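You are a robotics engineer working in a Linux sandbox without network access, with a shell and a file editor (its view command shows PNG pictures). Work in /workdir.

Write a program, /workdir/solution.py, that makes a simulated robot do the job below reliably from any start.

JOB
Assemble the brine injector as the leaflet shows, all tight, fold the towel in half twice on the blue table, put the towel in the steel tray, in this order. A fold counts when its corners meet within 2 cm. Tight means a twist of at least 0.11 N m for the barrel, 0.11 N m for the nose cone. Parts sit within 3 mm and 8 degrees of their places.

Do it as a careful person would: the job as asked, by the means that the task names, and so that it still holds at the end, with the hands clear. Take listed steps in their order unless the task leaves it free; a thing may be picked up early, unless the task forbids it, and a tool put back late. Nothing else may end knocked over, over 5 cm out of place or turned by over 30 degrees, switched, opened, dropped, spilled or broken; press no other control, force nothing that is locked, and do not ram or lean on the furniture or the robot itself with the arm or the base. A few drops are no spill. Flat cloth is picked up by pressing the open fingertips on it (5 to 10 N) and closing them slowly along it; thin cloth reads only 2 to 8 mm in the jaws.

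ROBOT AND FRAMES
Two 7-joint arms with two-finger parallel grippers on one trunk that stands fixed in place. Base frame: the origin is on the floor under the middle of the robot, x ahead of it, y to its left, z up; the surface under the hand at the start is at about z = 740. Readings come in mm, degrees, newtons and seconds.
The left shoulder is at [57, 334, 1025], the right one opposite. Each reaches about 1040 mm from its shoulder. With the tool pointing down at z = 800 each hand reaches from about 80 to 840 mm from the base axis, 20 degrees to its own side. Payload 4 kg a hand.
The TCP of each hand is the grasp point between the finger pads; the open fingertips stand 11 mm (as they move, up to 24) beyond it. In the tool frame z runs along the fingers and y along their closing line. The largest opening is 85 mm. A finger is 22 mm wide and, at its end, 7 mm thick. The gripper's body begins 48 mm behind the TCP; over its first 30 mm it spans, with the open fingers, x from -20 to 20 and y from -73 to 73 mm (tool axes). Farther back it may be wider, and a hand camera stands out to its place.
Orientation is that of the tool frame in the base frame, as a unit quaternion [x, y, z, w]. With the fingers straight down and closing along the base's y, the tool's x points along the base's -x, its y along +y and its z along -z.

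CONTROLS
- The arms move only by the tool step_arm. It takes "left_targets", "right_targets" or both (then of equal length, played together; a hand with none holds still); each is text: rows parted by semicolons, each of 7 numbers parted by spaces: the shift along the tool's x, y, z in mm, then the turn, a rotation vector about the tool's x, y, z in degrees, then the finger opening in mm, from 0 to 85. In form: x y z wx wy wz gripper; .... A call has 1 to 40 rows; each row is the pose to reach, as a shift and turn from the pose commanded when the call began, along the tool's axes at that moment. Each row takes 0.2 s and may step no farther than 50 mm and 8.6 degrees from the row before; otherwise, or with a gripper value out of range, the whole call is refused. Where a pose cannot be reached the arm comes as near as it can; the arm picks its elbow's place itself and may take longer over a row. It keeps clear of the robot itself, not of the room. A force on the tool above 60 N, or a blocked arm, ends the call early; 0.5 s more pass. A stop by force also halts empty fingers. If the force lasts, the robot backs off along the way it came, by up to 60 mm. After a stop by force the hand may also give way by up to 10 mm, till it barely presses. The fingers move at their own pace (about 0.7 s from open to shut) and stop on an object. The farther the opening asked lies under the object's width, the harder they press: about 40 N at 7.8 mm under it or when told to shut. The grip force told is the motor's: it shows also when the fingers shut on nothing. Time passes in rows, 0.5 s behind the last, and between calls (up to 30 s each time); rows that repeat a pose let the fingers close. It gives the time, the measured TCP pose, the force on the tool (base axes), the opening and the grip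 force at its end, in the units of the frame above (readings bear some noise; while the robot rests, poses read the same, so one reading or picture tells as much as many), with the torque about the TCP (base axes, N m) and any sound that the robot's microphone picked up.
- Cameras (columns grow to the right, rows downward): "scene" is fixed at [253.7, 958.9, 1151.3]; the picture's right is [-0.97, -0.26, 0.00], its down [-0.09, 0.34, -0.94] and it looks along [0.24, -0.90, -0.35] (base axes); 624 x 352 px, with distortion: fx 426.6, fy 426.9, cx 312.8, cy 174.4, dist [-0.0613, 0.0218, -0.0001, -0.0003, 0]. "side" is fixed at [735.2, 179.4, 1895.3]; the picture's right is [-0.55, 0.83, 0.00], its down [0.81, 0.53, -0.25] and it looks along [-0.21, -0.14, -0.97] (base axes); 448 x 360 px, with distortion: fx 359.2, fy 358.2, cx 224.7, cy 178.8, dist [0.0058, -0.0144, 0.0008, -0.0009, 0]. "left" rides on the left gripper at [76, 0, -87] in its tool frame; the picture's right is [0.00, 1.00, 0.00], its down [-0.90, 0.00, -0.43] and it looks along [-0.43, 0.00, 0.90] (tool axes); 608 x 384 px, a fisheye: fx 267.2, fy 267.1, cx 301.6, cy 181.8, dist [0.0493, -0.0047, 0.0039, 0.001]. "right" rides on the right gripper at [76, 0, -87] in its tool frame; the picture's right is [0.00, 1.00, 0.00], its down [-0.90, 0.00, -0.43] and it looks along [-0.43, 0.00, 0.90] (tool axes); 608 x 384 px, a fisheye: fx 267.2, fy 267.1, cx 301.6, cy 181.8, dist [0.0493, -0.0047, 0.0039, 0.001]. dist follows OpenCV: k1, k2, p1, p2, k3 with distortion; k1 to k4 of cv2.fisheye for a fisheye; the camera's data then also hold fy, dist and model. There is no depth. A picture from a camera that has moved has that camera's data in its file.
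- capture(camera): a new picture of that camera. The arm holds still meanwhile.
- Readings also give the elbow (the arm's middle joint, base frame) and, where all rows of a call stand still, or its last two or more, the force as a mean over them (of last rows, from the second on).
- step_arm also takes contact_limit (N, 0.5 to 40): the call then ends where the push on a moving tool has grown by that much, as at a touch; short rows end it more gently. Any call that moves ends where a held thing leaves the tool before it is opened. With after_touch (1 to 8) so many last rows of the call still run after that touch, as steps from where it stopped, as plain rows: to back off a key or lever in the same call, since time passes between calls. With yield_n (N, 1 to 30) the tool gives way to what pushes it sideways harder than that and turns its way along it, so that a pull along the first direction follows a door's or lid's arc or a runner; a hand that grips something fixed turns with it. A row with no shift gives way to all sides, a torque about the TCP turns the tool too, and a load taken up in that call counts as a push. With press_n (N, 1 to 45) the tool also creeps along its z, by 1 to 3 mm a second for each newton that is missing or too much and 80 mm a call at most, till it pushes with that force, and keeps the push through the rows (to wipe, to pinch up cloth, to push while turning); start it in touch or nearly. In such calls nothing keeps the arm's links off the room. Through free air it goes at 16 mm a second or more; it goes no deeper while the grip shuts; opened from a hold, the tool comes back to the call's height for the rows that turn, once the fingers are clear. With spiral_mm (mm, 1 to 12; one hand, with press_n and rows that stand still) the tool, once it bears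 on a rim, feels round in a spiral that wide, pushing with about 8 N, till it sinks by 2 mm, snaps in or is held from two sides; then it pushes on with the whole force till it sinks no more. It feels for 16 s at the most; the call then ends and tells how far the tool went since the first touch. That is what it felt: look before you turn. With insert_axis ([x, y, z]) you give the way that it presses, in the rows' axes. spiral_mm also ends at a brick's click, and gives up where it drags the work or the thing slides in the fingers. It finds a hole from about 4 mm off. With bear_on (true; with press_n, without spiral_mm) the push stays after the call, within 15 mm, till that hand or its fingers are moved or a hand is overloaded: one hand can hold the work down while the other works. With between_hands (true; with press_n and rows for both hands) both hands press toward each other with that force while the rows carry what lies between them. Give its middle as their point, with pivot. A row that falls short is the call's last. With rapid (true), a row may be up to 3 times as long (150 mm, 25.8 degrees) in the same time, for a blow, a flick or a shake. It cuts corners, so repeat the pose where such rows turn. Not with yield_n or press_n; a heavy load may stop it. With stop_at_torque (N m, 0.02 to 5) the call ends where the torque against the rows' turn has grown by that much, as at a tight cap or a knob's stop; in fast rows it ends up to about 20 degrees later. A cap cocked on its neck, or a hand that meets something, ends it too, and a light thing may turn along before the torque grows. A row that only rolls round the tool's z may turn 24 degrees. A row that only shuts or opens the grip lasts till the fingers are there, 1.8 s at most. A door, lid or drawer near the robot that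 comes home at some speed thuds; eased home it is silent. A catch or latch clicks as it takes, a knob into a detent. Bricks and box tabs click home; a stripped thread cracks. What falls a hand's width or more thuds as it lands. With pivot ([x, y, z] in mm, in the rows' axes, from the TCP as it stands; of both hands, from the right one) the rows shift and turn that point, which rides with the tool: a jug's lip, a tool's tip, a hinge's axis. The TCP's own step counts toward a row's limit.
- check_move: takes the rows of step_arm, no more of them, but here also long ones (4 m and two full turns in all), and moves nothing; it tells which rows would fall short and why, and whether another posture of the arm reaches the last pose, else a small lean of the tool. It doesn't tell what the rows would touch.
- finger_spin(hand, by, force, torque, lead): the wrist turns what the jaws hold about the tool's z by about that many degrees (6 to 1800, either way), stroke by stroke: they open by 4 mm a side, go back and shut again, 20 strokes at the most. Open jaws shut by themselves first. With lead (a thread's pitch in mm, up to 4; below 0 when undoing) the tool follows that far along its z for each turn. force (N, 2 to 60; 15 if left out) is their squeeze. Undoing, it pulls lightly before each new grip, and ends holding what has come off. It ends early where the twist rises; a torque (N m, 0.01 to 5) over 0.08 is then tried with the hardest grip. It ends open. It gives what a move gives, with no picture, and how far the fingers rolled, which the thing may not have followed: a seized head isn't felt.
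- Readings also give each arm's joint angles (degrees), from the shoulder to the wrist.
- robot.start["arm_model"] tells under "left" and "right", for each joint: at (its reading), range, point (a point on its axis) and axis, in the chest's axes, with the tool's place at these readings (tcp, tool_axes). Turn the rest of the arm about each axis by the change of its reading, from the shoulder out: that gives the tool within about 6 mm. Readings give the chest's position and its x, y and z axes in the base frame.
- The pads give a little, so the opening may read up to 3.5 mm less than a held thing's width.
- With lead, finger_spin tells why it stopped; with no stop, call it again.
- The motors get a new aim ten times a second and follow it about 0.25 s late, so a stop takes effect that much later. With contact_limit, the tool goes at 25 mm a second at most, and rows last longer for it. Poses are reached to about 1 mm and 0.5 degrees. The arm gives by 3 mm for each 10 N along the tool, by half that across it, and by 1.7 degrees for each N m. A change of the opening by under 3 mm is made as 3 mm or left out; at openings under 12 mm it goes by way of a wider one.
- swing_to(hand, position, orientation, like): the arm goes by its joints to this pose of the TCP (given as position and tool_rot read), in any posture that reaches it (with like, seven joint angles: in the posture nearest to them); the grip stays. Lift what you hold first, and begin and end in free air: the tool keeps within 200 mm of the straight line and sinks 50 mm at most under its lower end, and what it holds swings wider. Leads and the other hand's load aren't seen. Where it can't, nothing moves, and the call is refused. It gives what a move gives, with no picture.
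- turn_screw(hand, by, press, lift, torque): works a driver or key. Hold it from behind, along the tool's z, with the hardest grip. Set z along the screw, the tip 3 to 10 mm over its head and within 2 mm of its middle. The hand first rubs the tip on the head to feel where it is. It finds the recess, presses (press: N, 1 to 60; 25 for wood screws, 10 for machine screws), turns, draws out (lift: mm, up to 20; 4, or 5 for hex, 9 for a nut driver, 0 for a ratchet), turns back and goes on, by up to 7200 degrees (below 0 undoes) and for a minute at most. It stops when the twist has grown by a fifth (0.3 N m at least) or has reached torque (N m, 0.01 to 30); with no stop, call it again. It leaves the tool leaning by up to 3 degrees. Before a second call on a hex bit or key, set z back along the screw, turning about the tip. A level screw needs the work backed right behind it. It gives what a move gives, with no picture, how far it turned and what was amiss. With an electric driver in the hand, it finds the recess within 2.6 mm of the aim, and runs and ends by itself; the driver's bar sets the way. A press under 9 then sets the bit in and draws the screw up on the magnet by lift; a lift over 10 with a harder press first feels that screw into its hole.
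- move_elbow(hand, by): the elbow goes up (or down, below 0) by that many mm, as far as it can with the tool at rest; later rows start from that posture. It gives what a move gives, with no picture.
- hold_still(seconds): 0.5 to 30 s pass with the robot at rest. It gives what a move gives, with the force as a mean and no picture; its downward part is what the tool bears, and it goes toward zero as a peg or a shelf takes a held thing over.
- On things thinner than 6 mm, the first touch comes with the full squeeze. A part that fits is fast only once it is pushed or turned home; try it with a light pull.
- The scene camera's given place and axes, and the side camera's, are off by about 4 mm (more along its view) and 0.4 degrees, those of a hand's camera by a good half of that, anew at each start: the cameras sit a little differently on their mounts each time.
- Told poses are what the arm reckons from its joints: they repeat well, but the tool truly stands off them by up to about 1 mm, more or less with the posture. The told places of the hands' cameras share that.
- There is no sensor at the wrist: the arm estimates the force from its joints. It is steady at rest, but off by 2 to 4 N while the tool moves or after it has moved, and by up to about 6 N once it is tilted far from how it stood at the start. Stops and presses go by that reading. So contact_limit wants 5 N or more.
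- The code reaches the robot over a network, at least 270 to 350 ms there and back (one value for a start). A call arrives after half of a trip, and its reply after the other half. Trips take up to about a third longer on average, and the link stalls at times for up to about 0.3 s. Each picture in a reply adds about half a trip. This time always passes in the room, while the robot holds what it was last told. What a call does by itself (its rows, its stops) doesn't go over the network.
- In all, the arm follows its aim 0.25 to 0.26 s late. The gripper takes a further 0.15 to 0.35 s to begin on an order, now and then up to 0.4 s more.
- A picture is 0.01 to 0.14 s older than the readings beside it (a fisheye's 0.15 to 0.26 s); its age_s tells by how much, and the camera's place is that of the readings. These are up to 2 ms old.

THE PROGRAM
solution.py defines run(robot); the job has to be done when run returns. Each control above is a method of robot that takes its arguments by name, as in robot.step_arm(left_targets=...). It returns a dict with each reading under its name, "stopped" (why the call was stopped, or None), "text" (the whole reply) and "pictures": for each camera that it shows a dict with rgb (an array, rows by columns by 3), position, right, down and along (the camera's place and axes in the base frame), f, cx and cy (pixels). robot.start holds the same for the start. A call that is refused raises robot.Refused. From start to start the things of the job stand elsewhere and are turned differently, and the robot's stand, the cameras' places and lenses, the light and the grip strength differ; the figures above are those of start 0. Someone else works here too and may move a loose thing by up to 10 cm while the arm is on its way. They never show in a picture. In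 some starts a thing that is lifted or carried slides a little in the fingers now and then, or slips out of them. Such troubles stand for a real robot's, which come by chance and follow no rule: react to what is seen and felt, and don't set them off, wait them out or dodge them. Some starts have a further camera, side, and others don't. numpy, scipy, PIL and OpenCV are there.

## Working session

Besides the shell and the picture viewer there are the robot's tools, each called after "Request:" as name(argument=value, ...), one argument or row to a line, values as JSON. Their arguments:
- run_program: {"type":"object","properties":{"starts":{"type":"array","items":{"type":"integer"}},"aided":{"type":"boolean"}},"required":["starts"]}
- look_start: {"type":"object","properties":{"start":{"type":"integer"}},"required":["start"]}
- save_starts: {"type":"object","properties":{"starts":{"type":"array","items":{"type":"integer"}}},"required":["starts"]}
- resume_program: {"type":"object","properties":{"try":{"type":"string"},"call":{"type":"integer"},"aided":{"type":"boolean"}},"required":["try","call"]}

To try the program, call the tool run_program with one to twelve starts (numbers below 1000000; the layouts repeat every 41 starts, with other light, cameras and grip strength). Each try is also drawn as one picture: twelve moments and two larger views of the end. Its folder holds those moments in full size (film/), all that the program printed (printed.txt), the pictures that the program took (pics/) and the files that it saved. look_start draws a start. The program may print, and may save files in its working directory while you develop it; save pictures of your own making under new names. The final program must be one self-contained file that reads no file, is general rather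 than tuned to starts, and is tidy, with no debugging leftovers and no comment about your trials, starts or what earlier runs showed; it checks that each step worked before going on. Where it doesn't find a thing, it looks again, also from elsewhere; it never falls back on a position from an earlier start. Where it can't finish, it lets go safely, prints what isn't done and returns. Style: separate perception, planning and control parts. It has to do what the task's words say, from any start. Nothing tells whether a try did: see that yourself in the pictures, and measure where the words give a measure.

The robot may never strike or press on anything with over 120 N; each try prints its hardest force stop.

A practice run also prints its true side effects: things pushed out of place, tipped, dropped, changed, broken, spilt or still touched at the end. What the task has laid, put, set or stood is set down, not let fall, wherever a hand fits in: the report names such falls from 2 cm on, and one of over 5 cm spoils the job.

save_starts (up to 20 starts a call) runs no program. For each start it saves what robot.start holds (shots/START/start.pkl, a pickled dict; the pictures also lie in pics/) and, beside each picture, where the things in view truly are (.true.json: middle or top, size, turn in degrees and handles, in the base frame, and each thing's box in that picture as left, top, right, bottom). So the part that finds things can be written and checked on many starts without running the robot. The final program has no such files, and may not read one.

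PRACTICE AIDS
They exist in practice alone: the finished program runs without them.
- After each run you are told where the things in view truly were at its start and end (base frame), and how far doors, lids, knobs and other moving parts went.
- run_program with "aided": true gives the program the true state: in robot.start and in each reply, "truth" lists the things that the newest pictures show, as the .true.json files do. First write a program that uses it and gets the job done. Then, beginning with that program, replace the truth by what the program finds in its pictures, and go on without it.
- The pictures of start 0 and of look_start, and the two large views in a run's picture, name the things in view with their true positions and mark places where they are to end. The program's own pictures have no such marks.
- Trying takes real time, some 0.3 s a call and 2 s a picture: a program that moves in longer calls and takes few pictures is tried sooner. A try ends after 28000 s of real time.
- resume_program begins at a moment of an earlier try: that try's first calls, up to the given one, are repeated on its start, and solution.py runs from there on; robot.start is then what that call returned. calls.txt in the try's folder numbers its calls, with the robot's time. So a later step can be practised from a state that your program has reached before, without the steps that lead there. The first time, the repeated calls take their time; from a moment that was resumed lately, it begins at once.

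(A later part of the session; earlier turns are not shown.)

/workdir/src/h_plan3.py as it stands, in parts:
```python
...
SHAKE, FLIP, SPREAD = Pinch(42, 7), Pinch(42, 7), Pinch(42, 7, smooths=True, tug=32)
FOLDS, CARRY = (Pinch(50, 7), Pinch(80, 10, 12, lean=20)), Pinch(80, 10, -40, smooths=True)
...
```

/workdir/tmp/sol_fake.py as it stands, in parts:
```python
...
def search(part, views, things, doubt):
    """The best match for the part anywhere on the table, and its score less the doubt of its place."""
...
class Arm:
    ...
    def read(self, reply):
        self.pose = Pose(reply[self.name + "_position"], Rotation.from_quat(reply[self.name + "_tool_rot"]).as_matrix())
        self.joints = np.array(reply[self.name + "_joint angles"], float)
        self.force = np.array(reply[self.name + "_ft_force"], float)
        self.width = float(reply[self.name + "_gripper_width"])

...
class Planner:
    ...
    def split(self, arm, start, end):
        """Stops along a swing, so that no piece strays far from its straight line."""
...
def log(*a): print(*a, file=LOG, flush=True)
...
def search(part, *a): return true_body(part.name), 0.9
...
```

View /workdir/tmp/a.png

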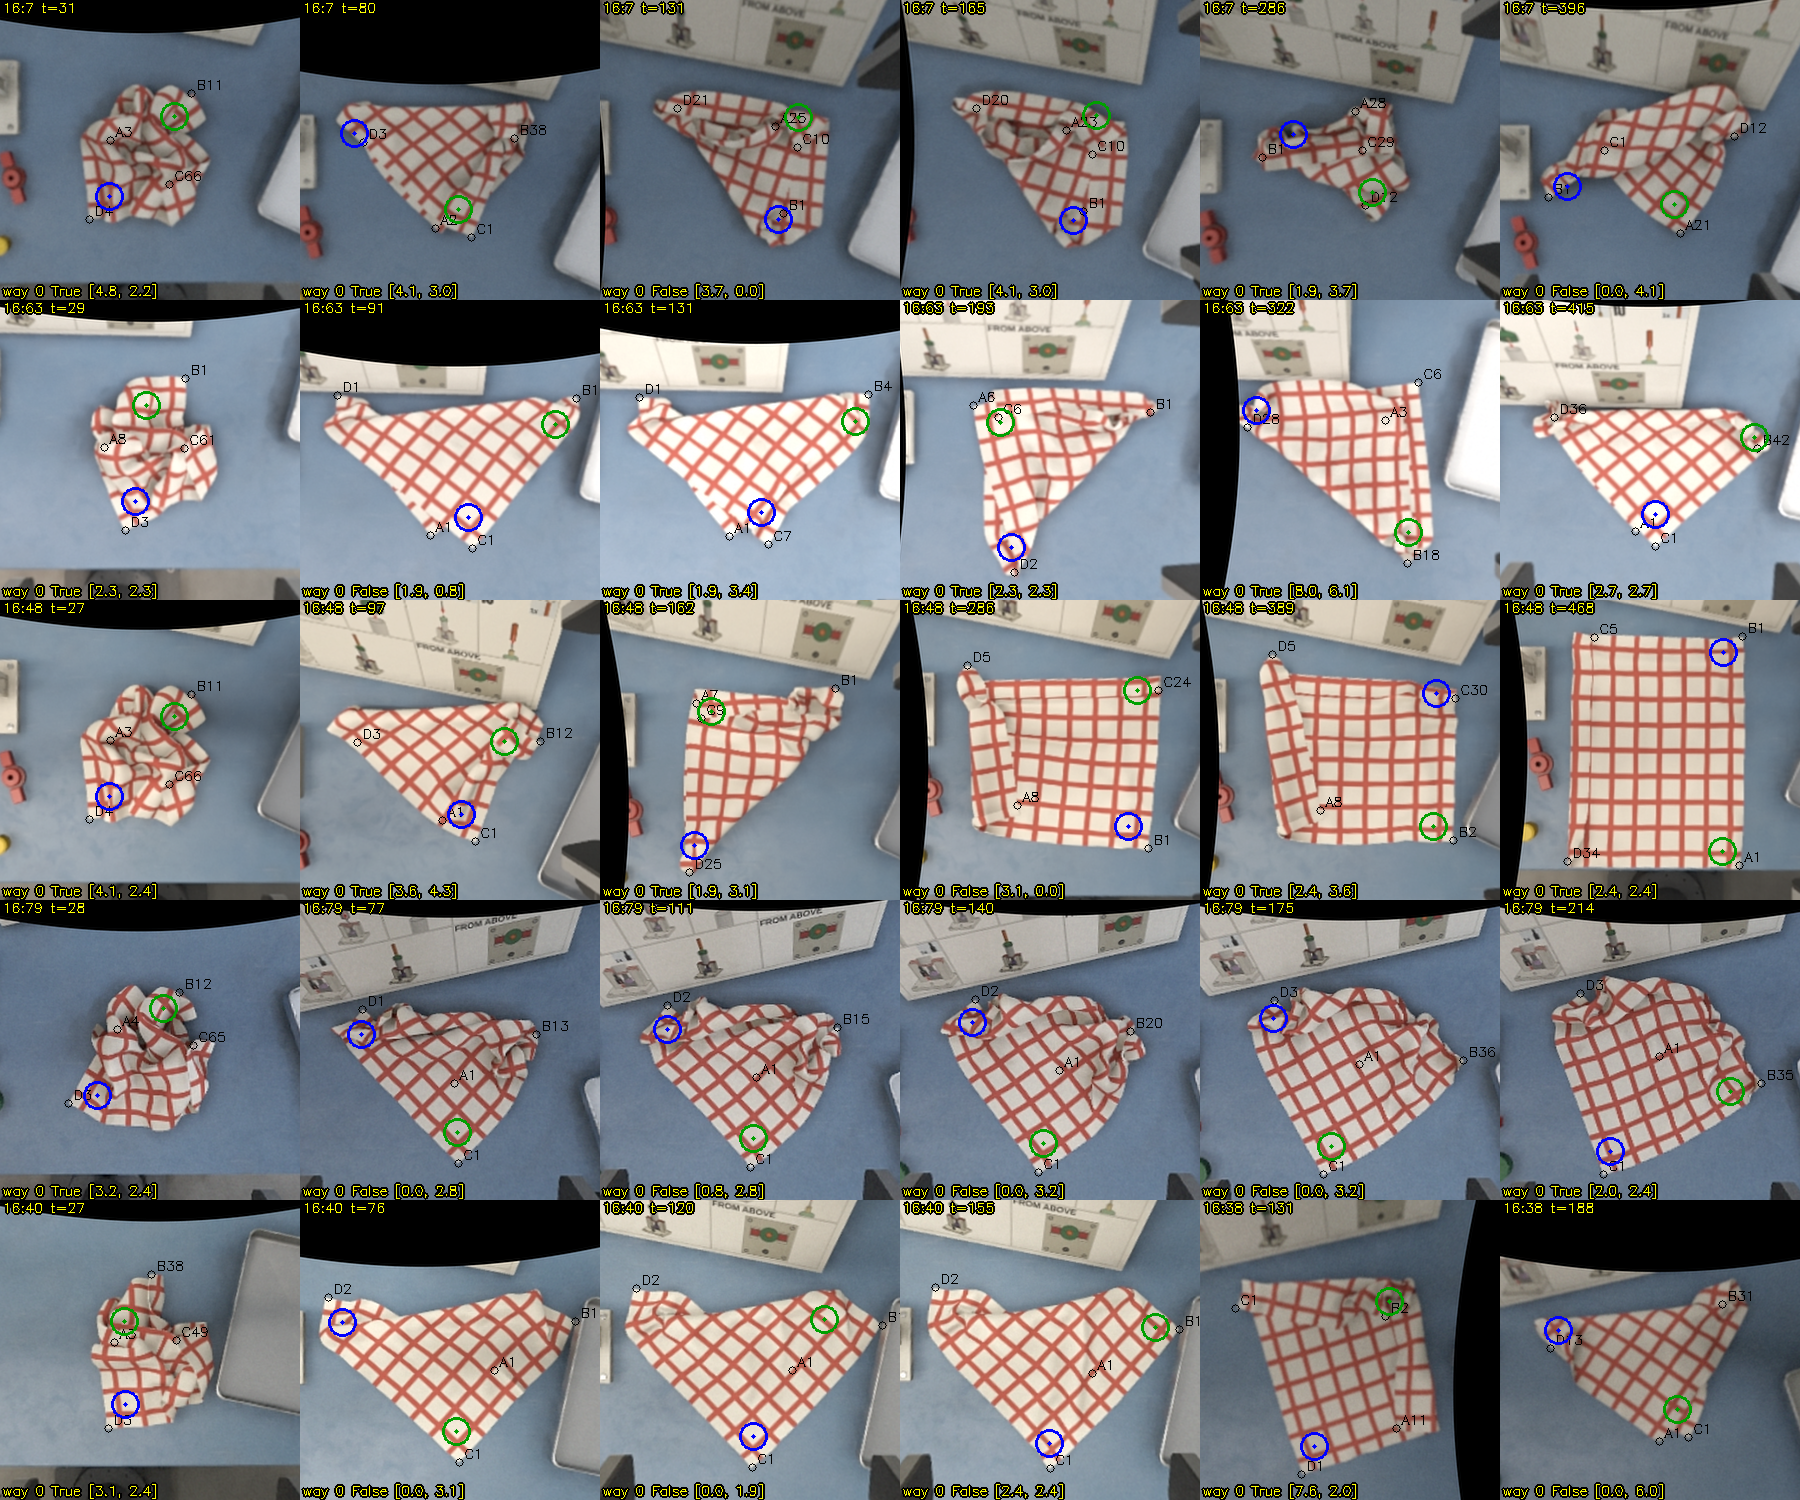

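```bash
cd /workdir && ls runs | sed 's/_start.*//' | uniq -c | tail -8; cat > tmp/tab.py <<'E'
import re,glob,sys,ast
rows=[]
for d in sorted(glob.glob('/workdir/runs/01[3-9]_start*')+glob.glob('/workdir/runs/02*_start*')):
    try: L=open(d+'/log.txt').read().split('\n')
    except: continue
    cur=None
    for l in L:
        if l.startswith('LOOK'):
            m=re.search(r't=(\d+) folds (\d).*?weaves \[(.*?)\] own.*open (\S+) top (\S+) gaps (\[.*?\])',l)
            if not m: continue
            if cur and cur.get('plan'): cur['after']=float(m[4]); cur['gaps']=m[6]; cur['f1']=m[2]; rows.append(cur)
            cur=dict(run=d.split('/')[-1],t=m[1],f=m[2],before=float(m[4]),draw=[],w=re.sub(r'[\[\] ]','',m[3].split('), (')[0]),pw='')
        elif cur and l.startswith('PLAN'): cur['plan']=l
        elif cur and l.startswith('DRAW'): cur['draw'].append(l[7:].replace(' ',''))
        elif cur and l.startswith('TAUT'): cur['taut']=l.split()[2]
        elif cur and 'press_n' in l and not cur['pw']: cur['pw']=','.join(re.findall(r' w([\d.]+)',l))
mode=sys.argv[1]
for r in rows:
    p=r['plan']; fold='fold [2' in p or 'fold [1' in p or 'fold [3' in p or 'fold True' in p
    span=int(re.search(r'span (-?\d+)',p)[1]); kind=re.search(r'(FLIP|SPREAD|CARRY)',p); ok=r['draw'] and all(x.startswith('T') for x in r['draw'])
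    s='%s t%s %s span %d %s %s %.2f->%.2f %s pw %s %s'%(r['run'][1:].replace('_start',':'),r['t'],r['w'],span,kind[1] if kind else '', re.search(r'front \S+ way \S+',p)[0],r['before'],r['after'],r.get('taut',''),r['pw'],r['draw'][-1] if r['draw'] else '')
    if mode=='fold' and fold: print(s,'f'+r['f'],r['gaps'])
    if mode=='stretch' and not fold and span>0: print(s)
    if mode=='corner' and not fold and span<=0: print(s)
E
python tmp/tab.py stretch; echo; python tmp/tab.py fold
```

```text
      6 007
     12 010
     12 011
      1 012
     12 013
     12 014
     12 015
     12 016
13:12 t191 (13,7,3,0.0,0.2,0.6,0.2 span 186  front 19 way 0 0.44->0.36  pw 8.0,2.9 True[3.2,4.0]
13:12 t244 (7,6,2,0.0,0.1,0.7,0.0 span 186  front -13 way 0 0.36->0.75  pw 6.1,7.2 True[1.9,2.4]
13:12 t283 (31,7,6,0.2,0.8,0.8,0.0) span 263  front -4 way 0 0.75->0.80  pw 2.4,2.4 True[2.4,2.4]
13:16 t446 (21,7,4,0.1,0.2,0.1,0.8) span 225  front -116 way 0 0.51->0.83  pw 2.4,7.2 True[3.6,1.9]
13:16 t490 (42,8,6,0.8,0.5,1.0,0.3) span 302  front 2 way 0 0.83->0.76  pw 2.4,2.4 True[2.4,2.4]
13:19 t318 (17,6,4,0.4,0.0,0.1,0.8) span 138  front 10 way 0 0.39->0.43  pw 6.8,5.5 True[2.5,2.9]
13:19 t398 (6,2,4,0.4,0.1,0.0,0.0 span 138  front 90 way 0 0.37->0.37  pw  
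13:19 t450 (6,2,4,0.1,0.4,0.0,0.0 span 138  front 90 way 0 0.37->0.53  pw 8.7,2.9 True[2.5,3.6]
13:2 t162 (40,7,7,0.0,1.0,0.3,0.9) span 263  front -99 way 0 0.77->0.86  pw 2.3,7.2 True[2.9,2.3]
13:2 t471 (14,4,6,0.0,0.9,0.3,0.0 span 210  front -165 way -90 0.48->0.83  pw 2.0,6.8 True[1.6,2.0]
13:4 t69 (30,6,7,1.0,0.0,0.8,0.2) span 245  front -31 way 0 0.63->0.89  pw 2.3,2.3 True[2.3,2.3]
13:4 t107 (43,7,7,0.0,0.0,0.8,0.8) span 263  front -92 way 0 0.89->0.81  pw 5.7,2.3 True[2.3,5.3]
13:4 t156 (37,7,6,0.0,0.9,0.9,0.0) span 263  front -0 way 0 0.81->0.89  pw 1.9,2.3 True[2.3,1.9]
13:4 t191 (40,8,6,0.8,0.9,1.0,0.0) span 302  front 1 way 0 0.89->0.90  pw 2.3,2.3 True[2.3,2.3]
13:4 t225 (43,8,6,0.9,0.4,1.0,0.0) span 302  front -0 way 0 0.90->0.89  pw 2.3,2.3 True[2.3,2.3]
13:4 t265 (40,8,5,0.8,0.6,1.0,0.0) span 302  front -0 way 0 0.89->0.89  pw 2.3,2.3 True[2.3,2.3]
13:4 t305 (41,8,6,0.9,0.4,1.0,0.0) span 302  front 0 way 0 0.89->0.90  pw 2.3,2.3 True[2.3,2.3]
13:4 t339 (41,8,6,0.9,0.6,1.0,0.0) span 302  front 1 way 0 0.90->0.90  pw 2.3,2.3 True[2.3,2.3]
13:4 t385 (41,8,6,0.9,0.4,1.0,0.0) span 302  front -0 way 0 0.90->0.91  pw 2.3,2.3 True[2.3,2.3]
13:4 t418 (39,8,6,0.9,0.4,1.0,0.0) span 302  front 1 way 0 0.91->0.89  pw 2.3,2.3 True[2.3,2.3]
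13:4 t456 (40,8,6,0.4,0.9,1.0,0.1) span 302  front 2 way 0 0.89->0.88  pw 2.3,2.3 True[2.3,2.3]
13:4 t488 (40,8,5,0.8,0.6,1.0,0.0) span 302  front -0 way 0 0.88->0.89  pw 2.3,2.3 True[2.3,2.3]
13:5 t109 (15,6,6,0.0,0.5,0.0,0.0) span 102  front -129 way 180 0.54->0.51  pw 2.1,8.3 True[2.1,8.8]
13:5 t298 (14,6,5,0.5,0.0,0.2,0.0) span 138  front 42 way 0 0.59->0.79  pw 2.1,2.1 True[2.1,2.1]
13:5 t352 (33,7,6,0.6,0.0,0.4,0.0) span 263  front 93 way 90 0.79->0.76  pw 6.8,6.5 False[3.6,0.0]
13:7 t72 (26,7,5,0.0,0.8,0.9,0.0) span 263  front -86 way 0 0.63->0.64  pw 6.3,2.2 False[1.9,0.0]
13:7 t104 (24,7,5,0.0,0.6,0.9,0.1) span 263  front -84 way 0 0.64->0.83  pw 8.1,7.0 True[3.0,2.2]
13:7 t140 (39,8,5,0.1,0.6,0.9,0.0) span 263  front -2 way 0 0.83->0.84  pw 2.2,2.2 True[2.2,2.2]
13:7 t185 (41,8,6,0.1,0.8,0.8,0.4) span 225  front 2 way 0 0.84->0.84  pw 2.2,2.2 True[2.2,2.2]
13:7 t246 (36,8,6,0.9,0.0,0.8,0.0) span 210  front -89 way 0 0.84->0.78  pw 2.2,2.2 True[2.2,2.2]
13:7 t295 (41,8,6,0.8,0.2,0.9,0.8) span 210  front -1 way 0 0.78->0.81  pw 2.2,2.2 True[2.2,2.2]
13:7 t334 (37,8,6,0.8,0.2,0.9,0.0) span 210  front -1 way 0 0.81->0.78  pw 7.8,3.0 True[3.0,1.5]
13:7 t371 (39,8,6,0.1,0.4,0.7,1.0) span 302  front 94 way 0 0.78->0.75  pw 3.0,2.2 True[2.2,3.0]
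13:7 t411 (42,7,6,0.0,0.9,0.9,0.9) span 263  front 2 way 0 0.75->0.68  pw 2.2,8.9 True[8.9,2.2]
13:7 t443 (30,8,5,0.2,0.8,0.0,0.2) span 302  front 0 way 0 0.68->0.46  pw 7.0,4.1 True[4.4,2.2]
13:7 t483 (23,8,3,0.4,0.2,0.1,0.9) span 263  front 178 way 180 0.46->0.45  pw 8.9,8.9 False[0.0,8.5]
13:8 t67 (28,7,5,0.0,0.8,0.9,0.0) span 263  front -81 way 0 0.61->0.90  pw 5.3,4.8 True[2.5,2.5]
14:11 t156 (22,8,3,0.5,0.2,0.9,1.0) span 302  front -1 way 0 0.49->0.49  pw 8.0,6.4 True[6.0,4.4]
14:11 t200 (24,8,3,0.5,0.4,1.0,0.9) span 302  front 0 way 0 0.49->0.49  pw 4.8,8.4 True[6.0,4.4]
14:11 t245 (24,8,3,0.5,0.4,1.0,1.0) span 302  front 0 way 0 0.49->0.49  pw 4.8,4.8 True[4.0,4.8]
14:11 t289 (24,8,3,0.5,0.4,1.0,1.0) span 302  front 1 way 0 0.49->0.48  pw 4.4,6.0 True[4.0,4.4]
14:11 t332 (24,8,3,0.5,0.4,1.0,1.0) span 302  front 1 way 0 0.48->0.47  pw 4.8,8.8 True[4.8,4.8]
14:11 t375 (24,8,3,0.4,0.5,1.0,1.0) span 302  front 0 way 0 0.47->0.48  pw 4.0,9.6 True[9.6,4.0]
14:11 t415 (24,8,3,0.4,0.5,1.0,1.0) span 302  front 0 way 0 0.48->0.49  pw 4.0,4.4 True[4.4,4.0]
14:11 t454 (24,8,3,0.5,0.2,1.0,1.0) span 302  front -0 way 0 0.49->0.47  pw 4.0,4.0 True[4.0,4.0]
14:11 t494 (24,8,3,0.5,0.4,1.0,1.0) span 302  front -0 way 0 0.47->0.47  pw 5.2,7.2 True[4.0,3.6]
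14:12 t185 (29,5,7,1.0,0.0,0.7,0.4 span 245  front 9 way 0 0.69->0.89  pw 2.4,6.1 True[2.4,2.4]
14:12 t462 (16,5,6,0.0,0.0,0.3,0.0) span 210  front -109 way -90 0.60->0.51  pw 6.4,6.7 True[1.9,1.9]
14:12 t510 (26,4,7,0.9,1.0,0.3,0.2) span 245  front -91 way -90 0.51->0.51  pw 2.4,8.0 False[2.4,0.0]
14:16 t106 (21,6,6,0.9,0.0,0.4,0.1) span 225  front 143 way 90 0.49->0.80  pw 8.8,2.9 True[7.9,2.9]
14:16 t153 (33,7,6,0.9,0.0,0.9,0.0 span 263  front -90 way 0 0.80->0.97  pw 1.9,2.4 True[2.4,2.4]
14:16 t506 (17,3,7,0.1,0.4,0.2,0.3) span 245  front -5 way 0 0.42->0.79  pw 2.9,2.4 True[2.4,2.4]
14:19 t123 (21,7,5,0.4,0.0,0.1,0.8) span 225  front -66 way 0 0.50->0.51  pw 0.0,6.8 False[2.1,0.0]
14:5 t258 (26,6,5,0.5,0.1,0.7,0.1) span 186  front -73 way 0 0.60->0.84  pw 2.1,2.1 True[2.1,2.1]
14:7 t77 (29,7,5,0.0,0.8,0.9,0.1) span 263  front -87 way 0 0.63->0.87  pw 2.2,2.2 True[2.2,2.2]
14:7 t255 (22,8,5,0.4,0.2,0.9,0.0 span 302  front -54 way 0 0.61->0.89  pw 2.2,2.2 True[2.2,2.2]
15:18 t332 (15,6,4,0.2,0.1,0.0,0.0) span 186  front -155 way 180 0.50->0.38  pw 10.4,5.5 True[10.4,3.3]
15:2 t130 (32,6,7,0.0,0.0,0.7,0.6 span 245  front -9 way 0 0.79->0.51  pw 2.3,6.4 True[2.9,2.3]
15:2 t174 (21,3,7,1.0,0.0,0.1,0.4) span 245  front 3 way 90 0.51->0.54  pw 6.8,7.2 True[2.3,2.9]
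15:2 t376 (21,6,7,0.5,0.1,0.4,0.2) span 174  front -147 way 90 0.51->0.44  pw 2.3,6.4 True[2.3,3.2]
15:22 t173 (45,7,7,0.1,0.5,0.7,0.8) span 225  front 96 way 0 0.87->0.87  pw 2.2,2.2 True[1.9,2.2]
15:22 t217 (41,8,7,0.0,0.9,0.8,0.3) span 210  front 91 way 90 0.87->0.89  pw 6.3,1.9 False[1.9,0.0]
15:22 t255 (50,8,7,0.4,0.9,1.0,0.3) span 302  front -179 way 180 0.89->0.92  pw 5.5,5.2 True[2.2,2.2]
15:22 t298 (50,8,7,1.0,0.6,0.1,1.0) span 302  front 0 way 0 0.92->0.93  pw 2.2,2.2 True[2.2,2.2]
15:22 t336 (53,8,7,0.9,1.0,1.0,0.7) span 245  front 89 way 90 0.93->1.00  pw 1.9,2.2 True[2.2,1.9]
15:22 t427 (21,3,7,0.9,0.0,0.2,0.4) span 245  front 57 way 90 0.51->0.69  pw 7.0,3.3 True[2.2,2.2]
15:23 t143 (53,8,7,1.0,0.5,0.9,0.8) span 302  front 88 way 90 0.95->0.94  pw 2.4,3.3 True[3.3,2.4]
15:23 t228 (21,3,7,0.1,0.4,0.3,0.2) span 245  front 3 way 0 0.51->1.00  pw 2.4,2.4 True[2.4,2.4]
15:32 t145 (21,7,4,0.6,0.0,0.8,0.0 span 263  front 100 way 90 0.61->0.87  pw 2.4,2.8 True[2.4,2.4]
15:32 t197 (50,8,7,1.0,0.8,1.0,0.4) span 302  front -89 way 180 0.87->0.93  pw 2.4,10.0 True[2.4,2.8]
15:32 t241 (52,8,7,0.2,0.9,0.2,1.0) span 302  front -2 way 0 0.93->0.89  pw 2.4,2.8 True[2.8,2.4]
15:32 t291 (48,8,6,0.4,0.6,1.0,0.0) span 302  front -179 way 180 0.89->0.93  pw 2.4,2.4 True[2.4,2.4]
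15:32 t330 (48,8,6,0.4,0.8,0.1,0.0) span 302  front -1 way 0 0.93->0.79  pw 7.2,2.8 True[2.8,2.4]
15:32 t373 (40,8,5,0.6,0.1,1.0,0.0) span 302  front -179 way 180 0.79->0.89  pw 2.8,2.4 True[2.8,2.4]
15:38 t127 (29,7,7,0.6,0.2,0.8,0.1) span 245  front -149 way 180 0.67->0.68  pw 7.2,10.0 False[0.0,9.6]
15:38 t165 (32,7,7,0.6,0.4,0.8,0.0) span 245  front -148 way 180 0.68->0.83  pw 8.0,6.4 True[1.6,3.2]
15:38 t215 (48,7,7,0.2,1.0,0.8,0.8) span 245  front -3 way 0 0.83->0.92  pw 2.4,2.4 True[2.4,2.4]
15:38 t260 (49,8,7,1.0,0.4,0.7,1.0) span 302  front 91 way 90 0.92->0.98  pw 2.0,2.4 True[2.0,2.0]
15:38 t357 (21,3,7,0.0,0.0,0.2,0.4) span 245  front 60 way 90 0.51->0.31  pw 3.2,8.4 True[8.0,2.8]
15:38 t413 (7,1,7,0.1,0.0,0.0,0.2) span 245  front -88 way 0 0.31->0.52  pw 2.4,6.8 True[2.4,2.4]
15:40 t279 (14,3,6,0.9,0.0,0.1,0.2) span 210  front 90 way 90 0.48->0.94  pw 4.8,2.9 True[2.9,4.3]
15:40 t336 (54,8,7,0.6,0.9,0.1,1.0) span 302  front 2 way 0 0.94->0.91  pw 2.9,3.6 True[3.6,2.4]
15:40 t382 (52,8,7,0.9,0.6,1.0,0.4) span 302  front -178 way 180 0.91->0.96  pw 9.2,2.9 True[9.2,2.9]
15:7 t237 (18,5,6,0.8,0.0,0.7,0.2 span 210  front -114 way 0 0.54->0.94  pw 8.1,3.0 True[2.2,8.1]
15:81 t126 (17,5,7,0.9,0.0,0.6,0.3) span 245  front 43 way 0 0.55->0.87  pw 2.3,2.3 True[2.3,2.3]
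15:81 t185 (47,7,7,0.8,0.6,0.9,0.9) span 245  front -4 way 0 0.87->0.85  pw 6.8,7.2 True[2.9,2.9]
15:81 t232 (49,7,7,1.0,0.2,0.9,0.9) span 263  front 87 way 90 0.85->0.79  pw 6.8,4.3 True[2.9,2.0]
15:81 t277 (37,7,6,0.9,0.0,0.1,0.9) span 263  front -86 way 180 0.79->0.86  pw 2.9,7.9 True[2.9,2.9]
15:81 t322 (45,7,7,1.0,0.4,0.0,0.9) span 245  front 89 way 0 0.86->0.91  pw 2.3,3.2 True[2.9,2.3]
16:12 t198 (54,8,7,0.6,1.0,0.9,1.0) span 248 FLIP front 175 way 180 0.93->0.93  pw 2.4,6.7 False[2.4,0.0]
16:12 t245 (52,8,7,0.5,1.0,0.9,0.9) span 248 FLIP front 178 way 180 0.93->0.84  pw 8.0,6.7 True[2.4,1.9]
16:2 t78 (21,6,6,0.5,0.0,0.8,0.1) span 227  front -40 way 0 0.50->0.87  pw 2.3,5.6 True[2.3,2.3]
16:22 t163 (47,7,7,0.6,0.1,0.8,0.8) span 251 FLIP front -1 way 0 0.87->0.93  pw 2.2,6.7 True[2.2,2.2]
16:22 t254 (50,8,7,1.0,0.2,0.9,0.9) span 250 FLIP front 1 way 0 0.90->0.84  pw 2.2,3.0 True[3.0,2.2]
16:32 t126 (25,8,4,0.6,0.2,0.9,0.0 span 268 SPREAD front 167 way 180 0.69->0.87  pw 6.8,2.4 True[2.4,2.4]
16:32 t177 (48,8,6,0.8,0.8,0.8,1.0) span 306 SPREAD front 1 way 0 0.87->0.81  pw 2.4,2.4 True[2.4,2.4]
16:32 t258 (40,8,5,0.1,0.8,1.0,0.0) span 308 SPREAD front -179 way 180 0.81->0.97  pw 2.4,2.4 True[2.4,2.4]
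16:32 t423 (52,8,7,0.3,1.0,0.6,1.0) span 248 FLIP front -94 way 0 0.95->0.92  pw 4.0,2.8 True[2.8,2.8]
16:40 t155 (27,5,7,0.9,0.0,0.7,0.3) span 248 FLIP front 48 way 0 0.58->0.58  pw 5.5,2.4 False[2.4,2.4]
16:40 t194 (27,5,7,0.9,0.0,0.7,0.3) span 248  front 48 way 0 0.58->0.58  pw 6.5,6.0 False[2.4,2.4]
16:40 t233 (28,6,7,0.9,0.0,0.6,0.3) span 248 FLIP front 49 way 60 0.58->0.58  pw 2.4,5.5 False[2.4,2.4]
16:40 t420 (26,7,7,0.8,0.0,0.7,0.3) span 248  front 48 way 0 0.58->0.77  pw 5.2,3.6 True[2.9,2.4]
16:48 t389 (23,5,6,0.9,0.0,0.6,0.0 span 212 SPREAD front -91 way 0 0.67->0.89  pw 6.7,2.4 True[2.4,4.1]
16:5 t124 (30,5,7,0.8,0.0,0.4,0.6) span 248 SPREAD front -170 way 180 0.73->0.67  pw 2.3,2.1 True[2.1,2.1]
16:5 t171 (30,5,7,0.2,1.0,0.7,0.4) span 248 FLIP front 179 way 180 0.67->0.87  pw 2.3,2.3 True[2.3,2.1]
16:5 t414 (40,7,7,0.9,0.8,0.0,0.9) span 248 FLIP front -91 way 0 0.83->0.74  pw 2.3,7.3 True[2.9,2.3]
16:79 t214 (25,5,6,0.9,0.0,0.7,0.1) span 212  front 27 way 0 0.61->0.91  pw 2.4,2.4 True[2.0,2.4]
16:79 t325 (49,7,7,1.0,0.0,0.9,0.9) span 248 FLIP front 2 way 0 0.91->0.90  pw 2.4,2.4 True[2.4,2.4]
16:79 t375 (50,8,7,1.0,0.2,0.9,0.9) span 253 FLIP front 0 way 0 0.90->0.93  pw 2.4,6.0 True[3.2,2.4]

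13:12 t318 (39,8,6,0.8,0.8,1.0,0.0) span 304  front 0 way 0 0.80->0.49  pw 2.4,2.4 True[2.4,2.4] f0 [13, 13, 344, 347, 355, 358]
13:12 t353 (23,8,3,0.4,0.4,0.9,1.0) span 100  front -90 way -90 0.49->0.25  pw 8.3,6.7 True[3.5,3.5] f1 [11, 14, 22, 25, 25, 27]
13:2 t204 (40,8,5,0.2,0.8,1.0,0.0) span 304  front 1 way 0 0.86->0.49  pw 2.3,2.3 True[2.3,2.3] f0 [4, 24, 336, 337, 354, 355]
13:2 t235 (24,8,3,0.5,0.5,1.0,1.0) span 100  front -91 way -90 0.49->0.49  pw   f1 [4, 24, 336, 337, 354, 355]
13:2 t248 (24,8,3,0.5,0.5,1.0,1.0) span 100  front -91 way -90 0.49->0.49  pw   f1 [4, 24, 336, 337, 354, 355]
13:2 t261 (24,8,3,0.5,0.5,1.0,1.0) span 100  front -91 way -90 0.49->0.49  pw   f1 [4, 24, 336, 337, 354, 355]
13:2 t273 (24,8,3,0.5,0.5,1.0,1.0) span 100  front 89 way 90 0.49->0.49  pw   f1 [4, 24, 336, 337, 354, 355]
13:2 t286 (24,8,3,0.5,0.5,1.0,1.0) span 100  front 89 way 60 0.49->0.49  pw   f1 [4, 24, 336, 337, 354, 355]
13:2 t298 (24,8,3,0.5,0.5,1.0,1.0) span 100  front 89 way 90 0.49->0.49  pw   f1 [4, 24, 336, 337, 354, 355]
13:2 t309 (24,8,3,0.5,0.5,1.0,1.0) span 100  front 89 way 90 0.49->0.25  pw 17.9,12.3 True[7.5,4.8] f1 [6, 25, 25, 28, 41, 44]
13:8 t106 (40,8,5,0.6,0.4,1.0,0.0) span 304  front 0 way 0 0.90->0.48  pw 3.9,2.5 True[2.5,2.5] f0 [3, 64, 351, 352, 354, 355]
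13:8 t144 (23,8,3,0.5,0.2,0.9,1.0) span 100  front -90 way -90 0.48->0.28  pw 5.6,10.9 True[3.6,10.4] f1 [16, 21, 36, 64, 68, 70]
14:11 t119 (53,8,7,0.9,0.8,0.9,0.3) span 312  front 1 way 0 0.95->0.49  pw 2.4,2.4 True[2.4,2.4] f0 [10, 17, 332, 335, 345, 348]
14:12 t229 (42,7,7,0.9,0.0,0.7,0.9) span 245  front 0 way 0 0.89->0.50  pw 2.4,1.9 True[2.4,2.4] f0 [4, 44, 255, 257, 296, 297]
14:12 t265 (20,3,7,0.9,0.0,0.3,0.4) span 130  front 89 way 60 0.50->0.27  pw 4.5,9.9 True[4.5,4.0] f1 [4, 25, 26, 39, 63, 63]
14:16 t195 (56,8,7,1.0,0.9,1.0,0.1) span 312  front -1 way 0 0.97->0.96  pw 0.0,2.4 False[2.4,0.0] f0 [276, 276, 350, 355, 444, 451]
14:16 t223 (54,8,7,1.0,0.8,1.0,0.1) span 253  front -89 way -90 0.96->0.86  pw 8.4,2.4 False[2.4,0.0] f0 [282, 283, 311, 314, 415, 427]
14:16 t317 (44,8,7,0.9,0.2,0.0,1.0) span 253  front 83 way 90 0.89->0.50  pw 2.4,2.4 True[2.4,2.4] f0 [9, 20, 287, 287, 292, 292]
14:16 t361 (21,3,7,0.0,1.0,0.4,0.4) span 138  front -0 way -30 0.50->0.27  pw 7.6,7.6 True[4.8,4.3] f1 [4, 20, 24, 24, 36, 38]
14:2 t120 (37,6,7,1.0,0.0,0.7,0.7) span 253  front 4 way 0 0.79->0.49  pw 2.3,2.3 True[2.3,2.3] f0 [13, 87, 231, 241, 282, 289]
14:2 t152 (21,3,7,1.0,0.0,0.4,0.4) span 138  front -91 way -90 0.49->0.26  pw 7.2,4.0 True[4.0,4.0] f1 [8, 16, 16, 35, 42, 44]
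14:22 t137 (38,7,7,1.0,0.2,0.9,0.7) span 253  front 2 way 0 0.80->0.50  pw 2.2,2.2 True[2.2,2.2] f0 [4, 8, 294, 295, 295, 296]
14:22 t171 (21,3,7,1.0,0.0,0.4,0.4) span 138  front -91 way -90 0.50->0.27  pw 7.8,8.5 True[4.4,4.1] f1 [2, 5, 7, 12, 17, 19]
14:4 t180 (47,7,7,0.6,0.1,0.9,0.8) span 253  front -5 way 0 0.92->0.50  pw 2.3,2.3 True[2.3,2.3] f0 [10, 16, 278, 279, 290, 291]
14:4 t214 (19,3,7,1.0,0.0,0.4,0.0) span 138  front -88 way -90 0.50->0.26  pw 6.8,5.3 True[6.1,4.9] f1 [8, 8, 10, 19, 24, 26]
14:5 t307 (35,8,5,0.1,0.6,0.7,0.0) span 312  front 2 way 30 0.84->0.49  pw 2.9,2.3 True[2.3,2.3] f0 [20, 49, 291, 312, 330, 351]
14:7 t119 (40,8,5,0.2,0.8,1.0,0.0) span 312  front 2 way 0 0.87->0.51  pw 2.2,2.2 True[2.2,2.2] f0 [6, 8, 354, 355, 356, 357]
14:7 t153 (24,8,3,0.1,0.4,1.0,1.0) span 108  front -90 way -90 0.51->0.27  pw 7.8,7.8 True[4.4,4.1] f1 [7, 15, 20, 22, 33, 37]
14:7 t291 (40,8,5,0.4,0.5,1.0,0.0) span 312  front 0 way 0 0.89->0.51  pw 2.2,2.2 True[2.2,2.2] f0 [6, 10, 348, 350, 354, 356]
14:7 t328 (24,8,3,0.1,0.4,1.0,1.0) span 108  front -89 way -90 0.51->0.27  pw 6.7,8.5 True[4.4,4.1] f1 [8, 19, 20, 22, 35, 39]
14:8 t172 (45,7,7,1.0,0.0,0.6,0.8) span 259  front 2 way 0 0.89->0.50  pw 2.5,2.5 True[2.5,2.5] f0 [5, 18, 290, 291, 294, 295]
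14:8 t206 (21,3,7,1.0,0.0,0.4,0.2) span 144  front -90 way -90 0.50->0.27  pw 8.4,7.6 True[8.4,7.3] f1 [12, 12, 14, 14, 18, 20]
15:22 t387 (56,8,7,1.0,0.9,0.4,1.0) span 253  front 91 way 60 1.00->0.51  pw 2.2,6.7 True[2.2,2.2] f0 [8, 12, 288, 290, 294, 295]
15:23 t191 (49,8,7,0.6,0.5,0.2,1.0) span 253  front -178 way 180 0.94->0.51  pw 4.0,2.4 True[2.4,2.4] f0 [16, 28, 282, 288, 295, 300]
15:23 t268 (56,8,7,0.0,1.0,1.0,0.9) span 253  front 180 way 180 1.00->0.50  pw 2.9,2.4 True[2.4,2.4] f0 [7, 10, 290, 295, 296, 301]
15:23 t302 (20,3,7,0.0,0.9,0.3,0.4) span 138  front 89 way 90 0.50->0.27  pw 6.8,4.4 True[4.8,6.4] f1 [11, 11, 17, 20, 21, 21]
15:38 t318 (56,8,7,0.0,1.0,1.0,1.0) span 253  front 1 way 60 0.98->0.51  pw 10.4,10.4 True[2.8,10.4] f0 [13, 20, 268, 278, 288, 298]
15:40 t421 (56,8,7,1.0,0.6,0.6,1.0) span 253  front 89 way 60 0.96->0.51  pw 5.5,2.4 True[2.4,2.9] f0 [5, 9, 289, 293, 294, 298]
15:7 t309 (54,8,7,0.0,0.5,1.0,0.8) span 253  front 1 way 0 0.94->0.52  pw 2.2,3.7 True[3.7,2.2] f0 [16, 36, 274, 285, 295, 306]
15:7 t349 (21,3,7,0.1,0.1,0.4,0.0) span 138  front 93 way 90 0.52->0.27  pw 8.1,4.4 True[3.3,4.1] f1 [8, 19, 24, 26, 27, 35]
15:81 t406 (55,8,7,0.4,0.9,1.0,0.8) span 253  front -5 way 0 0.94->0.51  pw 2.3,11.2 True[10.8,2.3] f0 [15, 20, 276, 292, 292, 307]
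16:22 t214 (49,7,7,0.2,0.0,0.9,0.9) span 257  front 0 way 0 0.93->0.90  pw 11.5,2.2  f0 [284, 290, 291, 294, 406, 413]
16:22 t353 (40,6,7,1.0,0.0,0.8,0.7) span 254  front -170 way -90 0.84->0.48  pw 5.9,2.2 True[3.0,2.2] f0 [5, 20, 293, 293, 296, 296]
16:22 t443 (21,3,7,0.1,0.5,0.4,0.4) span 139  front -0 way 0 0.48->0.47  pw 43.7,42.5  f1 [7, 18, 287, 290, 293, 296]
16:32 t343 (52,8,7,0.2,1.0,0.3,1.0) span 251  front 86 way 60 0.97->0.95  pw 8.0,2.4 False[2.4,1.6] f0 [283, 292, 323, 356, 442, 447]
16:5 t259 (41,7,7,0.3,1.0,0.8,0.7) span 255  front -2 way 60 0.87->0.85  pw 17.9,2.1  f0 [270, 270, 287, 291, 395, 396]
16:5 t337 (38,7,7,0.0,1.0,0.7,0.7) span 256  front 177 way 180 0.85->0.83  pw 18.5,2.3  f0 [256, 263, 287, 290, 384, 391]
16:79 t452 (49,7,7,1.0,0.0,0.9,0.9) span 256  front 179 way -120 0.93->0.90  pw 2.4,10.8  f0 [284, 288, 295, 302, 411, 416]
```

```bash
cd /workdir && cat tmp/ce.py; python tmp/ce.py 14:22 14:4 14:8 14:16 15:23 15:7 15:22 15:40 15:38 15:81 16:22 14:7 13:12
```

```text
import sys,re,ast,numpy as np
def rot(w): c,s=np.cos(np.radians(w)),np.sin(np.radians(w)); return np.array([[c,s,0],[-s,c,0],[0,0,1]])
for a in sys.argv[1:]:
    run,s=a.split(':'); plan=None; before=None
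    for l in open(f'runs/{int(run):03d}_start{s}/log.txt'):
        if l.startswith('PLAN'):
            m=re.search(r'fold \[(.*?)\] span (\S+) drop (\S+).*? front (\S+) way (\S+) (\[\(.*\)\])',l); plan=(m[1],float(m[2]),float(m[3]),float(m[4]),float(m[5]),np.array([x[2][:2] for x in ast.literal_eval(m[6])])); hang=None; pit=[(x[0][0],x[3]) for x in ast.literal_eval(m[6])]
        m=re.search(r'own (\[\[.*?\]\])',l)
        if m:
            c=np.array(ast.literal_eval(m[1]),float)
            if l.startswith('HANG'): hang=c; continue
            if plan and (plan[0] or plan[2]<100) :
                n=np.append(plan[5].mean(0),0); b=(before-n)@rot(plan[3]).T
                order=np.lexsort((b[:,1],b[:,0]>0))
                def f(c,w,mid=True):
                    q=c@rot(w).T; q[:,:2]-=q[:,:2].mean(0)*mid
                    return ' '.join('(%4d %4d %3d)'%tuple(p) for p in q[order])
                print(a,'fold',plan[0],'span',plan[1],'front',plan[3],'way',plan[4],pit)
                print('   before',' '.join('(%4d %4d %3d)'%tuple(p) for p in b[order])); hang is None or print('   hang  ',f(hang,plan[4])); print('   after ',f(c,plan[4]))
            before=c; plan=None
14:22 fold 290. 175. span 253.0 front 2.0 way 0.0 [('r', 0), ('l', 0)]
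   before (-172 -148   1) (-174  148   1) (  87 -143   2) (  64  135   3)
   hang   (  -6 -147  35) ( -10  143  32) (  18 -139  48) (  -2  143  33)
   after  (  -2 -147   1) (  -4  148   2) (   2 -148   1) (   4  147   1)
14:22 fold 175. 145. span 138.0 front -91.0 way -90.0 [('l', 14), ('r', 0)]
   before (-146  -86   2) (-145  -78   1) ( 148  -78   1) ( 149  -74   1)
   hang   (  -1   -3  36) (   0    5  28) (   1   -5  40) (   0    4  29)
   after  (  -1   -1   2) (  -5    4   2) (   9   -7   5) (  -3    3   1)
14:22 fold  span 0.0 front -89.0 way -15.0 [('r', 0)]
   before ( -87  -91   5) ( -98  -85   2) (-100  -80   1) (-102  -79   2)
   hang   (   3   -5  86) (  -2    1  85) (   0    3  73) (  -1    0  76)
   after  (  13   -8   9) (   1    2   9) (  -7    4   5) (  -7    2   7)
14:4 fold 290. 175. span 253.0 front -5.0 way 0.0 [('r', 0), ('l', 0)]
   before (-175 -146   1) (-172  146   1) ( 156 -119   1) ( 156  113   1)
   hang   ( -10 -142  33) (  -1  148  31) (   4 -141  34) (   7  134  40)
   after  (  -4 -141   2) (  -6  147  28) (   6 -142   1) (   4  136  21)
14:4 fold 175. 145. span 138.0 front -88.0 way -90.0 [('l', 14), ('r', 0)]
   before (-146  -77  28) (-135  -67  21) ( 142  -85   2) ( 143  -75   1)
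   hang   ( -17   -3  29) (  -9   11  33) (  16  -10  41) (   9    2  28)
   after  (  -8   -1  13) (  -4    9  12) (  13  -10   4) (  -1    2   9)
14:4 fold  span 0.0 front -90.0 way -13.0 [('r', 0)]
   before ( -79  -95   4) (-100  -86  13) ( -93  -83   9) ( -96  -76  12)
   hang   (  20    7  58) ( -11  -14  88) (  10    7  66) ( -18   -1  77)
   after  (  -5   -4   9) (   6   -6  14) (   2    0  15) (  -3   11  18)
14:8 fold 290. 175. span 259.0 front 2.0 way 0.0 [('r', 0), ('l', 0)]
   before (-170 -148   1) (-176  143  10) (  96 -123  12) ( 101  104   9)
   hang   (   0 -140  35) ( -23  145  36) (   1 -143  31) (  20  137  44)
   after  (  -5 -145   3) (  -5  148   8) (   0 -146   2) (  11  144   1)
14:8 fold 175. 145. span 144.0 front -90.0 way -90.0 [('l', 14), ('r', 0)]
   before (-146  -85   8) (-142  -68   1) ( 147  -85   3) ( 148  -80   2)
   hang   ( -19   -1  43) (   2    9  36) (   8   -2  31) (   7   -5  26)
   after  (   2    1  18) (   0    7   7) (   4   -5   1) (  -7   -3   1)
14:8 fold  span 0.0 front -89.0 way -163.0 [('r', 26)]
   before ( -89 -102   1) (-101 -100   1) ( -91  -95  18) ( -93  -89   7)
   hang   (  15   -4  29) (  14   -2  28) ( -26    0  75) (  -3    8  57)
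   after  (  -9  -13   7) ( -17   -3   6) (  20    3  25) (   6   14  18)
14:16 fold 350. 145. span 312.0 front -1.0 way 0.0 [('r', 0), ('l', 0)]
   before (-144 -177   8) (-144  173   5) ( 146 -170   1) ( 138  177   9)
   after  (-136 -178   8) (-139  171   4) ( 139 -174   1) ( 136  180   7)
14:16 fold 290. 175. span 253.0 front -89.0 way -90.0 [('r', 0), ('l', 0)]
   before (-172 -136   4) (-176  140   7) ( 177 -139   8) ( 178  136   1)
   after  (-138 -155   4) (-172  125   7) ( 174 -124   7) ( 137  155   1)
14:16 fold 290. 175. span 253.0 front 83.0 way 90.0 [('r', 0), ('l', 0)]
   before (-176 -146   1) (-178  142  -9) ( 170 -134   8) ( 141  100   1)
   hang   (  -1 -142  30) (  -3  147  31) (   3 -142  30) (   0  136  41)
   after  (  -6 -144   1) (  -7  147   6) (   2 -144   1) (  11  142   1)
14:16 fold 175. 145. span 138.0 front -0.0 way -30.0 [('r', 0), ('l', 14)]
   before (-145  -91   6) (-140  -72   1) ( 146  -90   1) ( 146  -81   1)
   hang   (  -7  -12  32) (  -5   11  29) (   4  -10  42) (   8   11  26)
   after  (  -6   -9   6) (  -6   11   3) (  17  -16   6) (  -4   14   1)
15:23 fold 290. 175. span 253.0 front -178.0 way 180.0 [('l', 0), ('r', 0)]
   before (-161 -149   1) (-174  139   7) ( 175 -149   1) ( 176  143   1)
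   hang   (  -8 -143  46) (  -6  134  29) (   4 -139  11) (  10  147  30)
   after  (  17 -148   2) (  -6  139  10) ( -10 -143   2) (   0  152   1)
15:23 fold 290. 175. span 253.0 front 180.0 way 180.0 [('l', 0), ('r', 0)]
   before (-170 -148   1) (-174  142   3) ( 177 -150   1) ( 179  144   2)
   hang   (  -1 -149  42) ( -12  144  32) (   7 -145  29) (   7  150  30)
   after  (   9 -150   3) (  -5  144   5) (   0 -145   1) (  -4  150   1)
15:23 fold 175. 145. span 138.0 front 89.0 way 90.0 [('r', 0), ('l', 14)]
   before (-142  -95   5) (-148  -95   1) ( 147  -84   1) ( 152  -75   3)
   hang   ( -21  -11  46) (   2   -6  26) (   9    4  26) (   9   13  27)
   after  (   7  -11   6) (  -8   -5   2) (  -5    6   2) (   5   10   1)
15:7 fold 290. 175. span 253.0 front 1.0 way 0.0 [('r', 0), ('l', 0)]
   before (-169 -149   1) (-171  147   1) ( 181 -136  10) ( 181  115   3)
   hang   (  -9 -137  45) (   4  158  42) (  -2 -155  43) (   7  134  14)
   after  (   5 -139   6) (   8  155   1) (   6 -150  18) ( -20  133   1)
15:7 fold 175. 145. span 138.0 front 93.0 way 90.0 [('l', 14), ('r', 26)]
   before (-150   73  18) (-139   74   6) ( 155   55   1) ( 134   86   1)
   hang   (  -6    7  27) ( -29    1  44) (  15  -15  31) (  20    7  50)
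   after  ( -13   12   1) (   3    3   4) (   0  -20   1) (  11    4   1)
15:22 fold 290. 175. span 253.0 front 91.0 way 60.0 [('r', 14), ('l', 14)]
   before (-171 -151   6) (-168  135  13) ( 182 -151   4) ( 182  139   1)
   hang   (   0 -146  29) (  -5  143  46) (   5 -145  28) (   0  148  43)
   after  (  -8 -145   9) (   8  143  14) (  -5 -146   1) (   6  148   3)
15:40 fold 290. 175. span 253.0 front 89.0 way 60.0 [('r', 0), ('l', 14)]
   before (-174 -146   1) (-172  142   4) ( 180 -138   1) ( 166  148   1)
   hang   (  -9 -140  27) (   4  148  40) (  -4 -145  26) (   8  136  34)
   after  (  -9 -143   2) (   4  148   3) (  -1 -149   1) (   6  144   1)
15:38 fold 290. 175. span 253.0 front 1.0 way 60.0 [('r', 0), ('l', 0)]
   before (-174 -144   1) (-170  146   1) ( 175 -146   7) ( 181  146   1)
   hang   (  12 -146  53) ( -13  140  40) (  14 -142  34) ( -13  147  26)
   after  (   6 -151   1) (  -1  136   5) (   6 -131   1) ( -10  146   7)
15:81 fold 290. 175. span 253.0 front -5.0 way 0.0 [('r', 0), ('l', 0)]
   before (-172 -149   0) (-154  141   3) ( 180 -130   6) ( 164  153   2)
   hang   (  -3 -151  42) (  -8  136  46) (  11 -135  28) (   0  151  47)
   after  (  -1 -153   1) (   5  138   6) ( -13 -137   1) (  10  153   5)
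16:22 fold 290. 175. span 257.0 front 0.0 way 0.0 [('r', 0), ('l', 0)]
   before (-164 -147   1) (-172  145   4) ( 128 -147  11) ( 124  149   6)
   after  (-138 -149   1) (-148  141   6) ( 151 -143  11) ( 135  150   6)
16:22 fold 290. 175. span 254.0 front -170.0 way -90.0 [('l', 14), ('r', 14)]
   before (-111 -142   3) ( -48  134   2) ( 180 -143   1) ( 179  153   1)
   hang   (  -9 -149  43) ( -21  143  55) (  35 -139  45) (  -5  145  37)
   after  (  -2 -145   3) (   8  147  18) (   1 -148   1) (  -8  147   7)
16:22 fold 175. 145. span 139.0 front -0.0 way 0.0 [('r', 0), ('l', 14)]
   before (-152   74   1) (-149   78   3) ( 144   67  18) ( 144   84   7)
   after  (-148    0   1) (-142    2   3) ( 144   -8  18) ( 147    5   6)
14:7 fold 350. 145. span 312.0 front 2.0 way 0.0 [('r', 0), ('l', 0)]
   before (-135 -173  14) (-149  176   5) (  84 -176   8) (  87  172   3)
   hang   (  -4 -175  30) (  -4  174  30) (   5 -176  31) (   4  178  30)
   after  (  -2 -177   7) (  -3  176   6) (   2 -178   3) (   2  178   1)
14:7 fold 145. 175. span 108.0 front -90.0 way -90.0 [('l', 26), ('r', 14)]
   before (-176  -63   6) (-178  -57   1) ( 178  -63   7) ( 179  -58   3)
   hang   (  -5   13  35) (   0   17  28) (   5  -21  36) (  -1   -9  30)
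   after  (  -2   11  10) (  -5   15   4) (   9  -19   1) (   0   -7   1)
14:7 fold 350. 145. span 312.0 front 0.0 way 0.0 [('r', 0), ('l', 0)]
   before (-145 -175  15) (-150  172   4) (  85 -177   9) (  86  174   3)
   hang   (  -7 -175  30) (  -2  171  30) (   4 -176  32) (   5  180  31)
   after  (  -1 -175  11) (  -4  173   5) (   3 -177   7) (   3  179   1)
14:7 fold 145. 175. span 108.0 front -89.0 way -90.0 [('l', 26), ('r', 14)]
   before (-173  -61   5) (-178  -53   1) ( 174  -65  11) ( 176  -60   7)
   hang   (  -7   11  36) (   3   16  27) (   0  -19  38) (   4   -7  28)
   after  (  -2   11  10) (  -7   15   4) (  11  -19   1) (  -2   -6   1)
13:12 fold 350. 145. span 304.0 front 0.0 way 0.0 [('r', 0), ('l', 0)]
   before (-143 -172   3) (-145  176   2) (  88 -167  12) (  87  148  10)
   hang   (  -5 -171  41) ( -10  176  26) (  11 -177  29) (   4  172  26)
   after  (   0 -170   2) (  -7  177  14) (   6 -181   5) (   2  174   6)
13:12 fold 145. 175. span 100.0 front -90.0 way -90.0 [('l', 26), ('r', 0)]
   before (-174  -63  14) (-171  -53   6) ( 172  -57   2) ( 183  -50   5)
   hang   (  -6  -10  11) (  -4    0   7) (  15   -3   1) (  -4   14   1)
   after  (  -6  -10  10) (  -4    0   7) (  16   -3   1) (  -4   13   1)
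```

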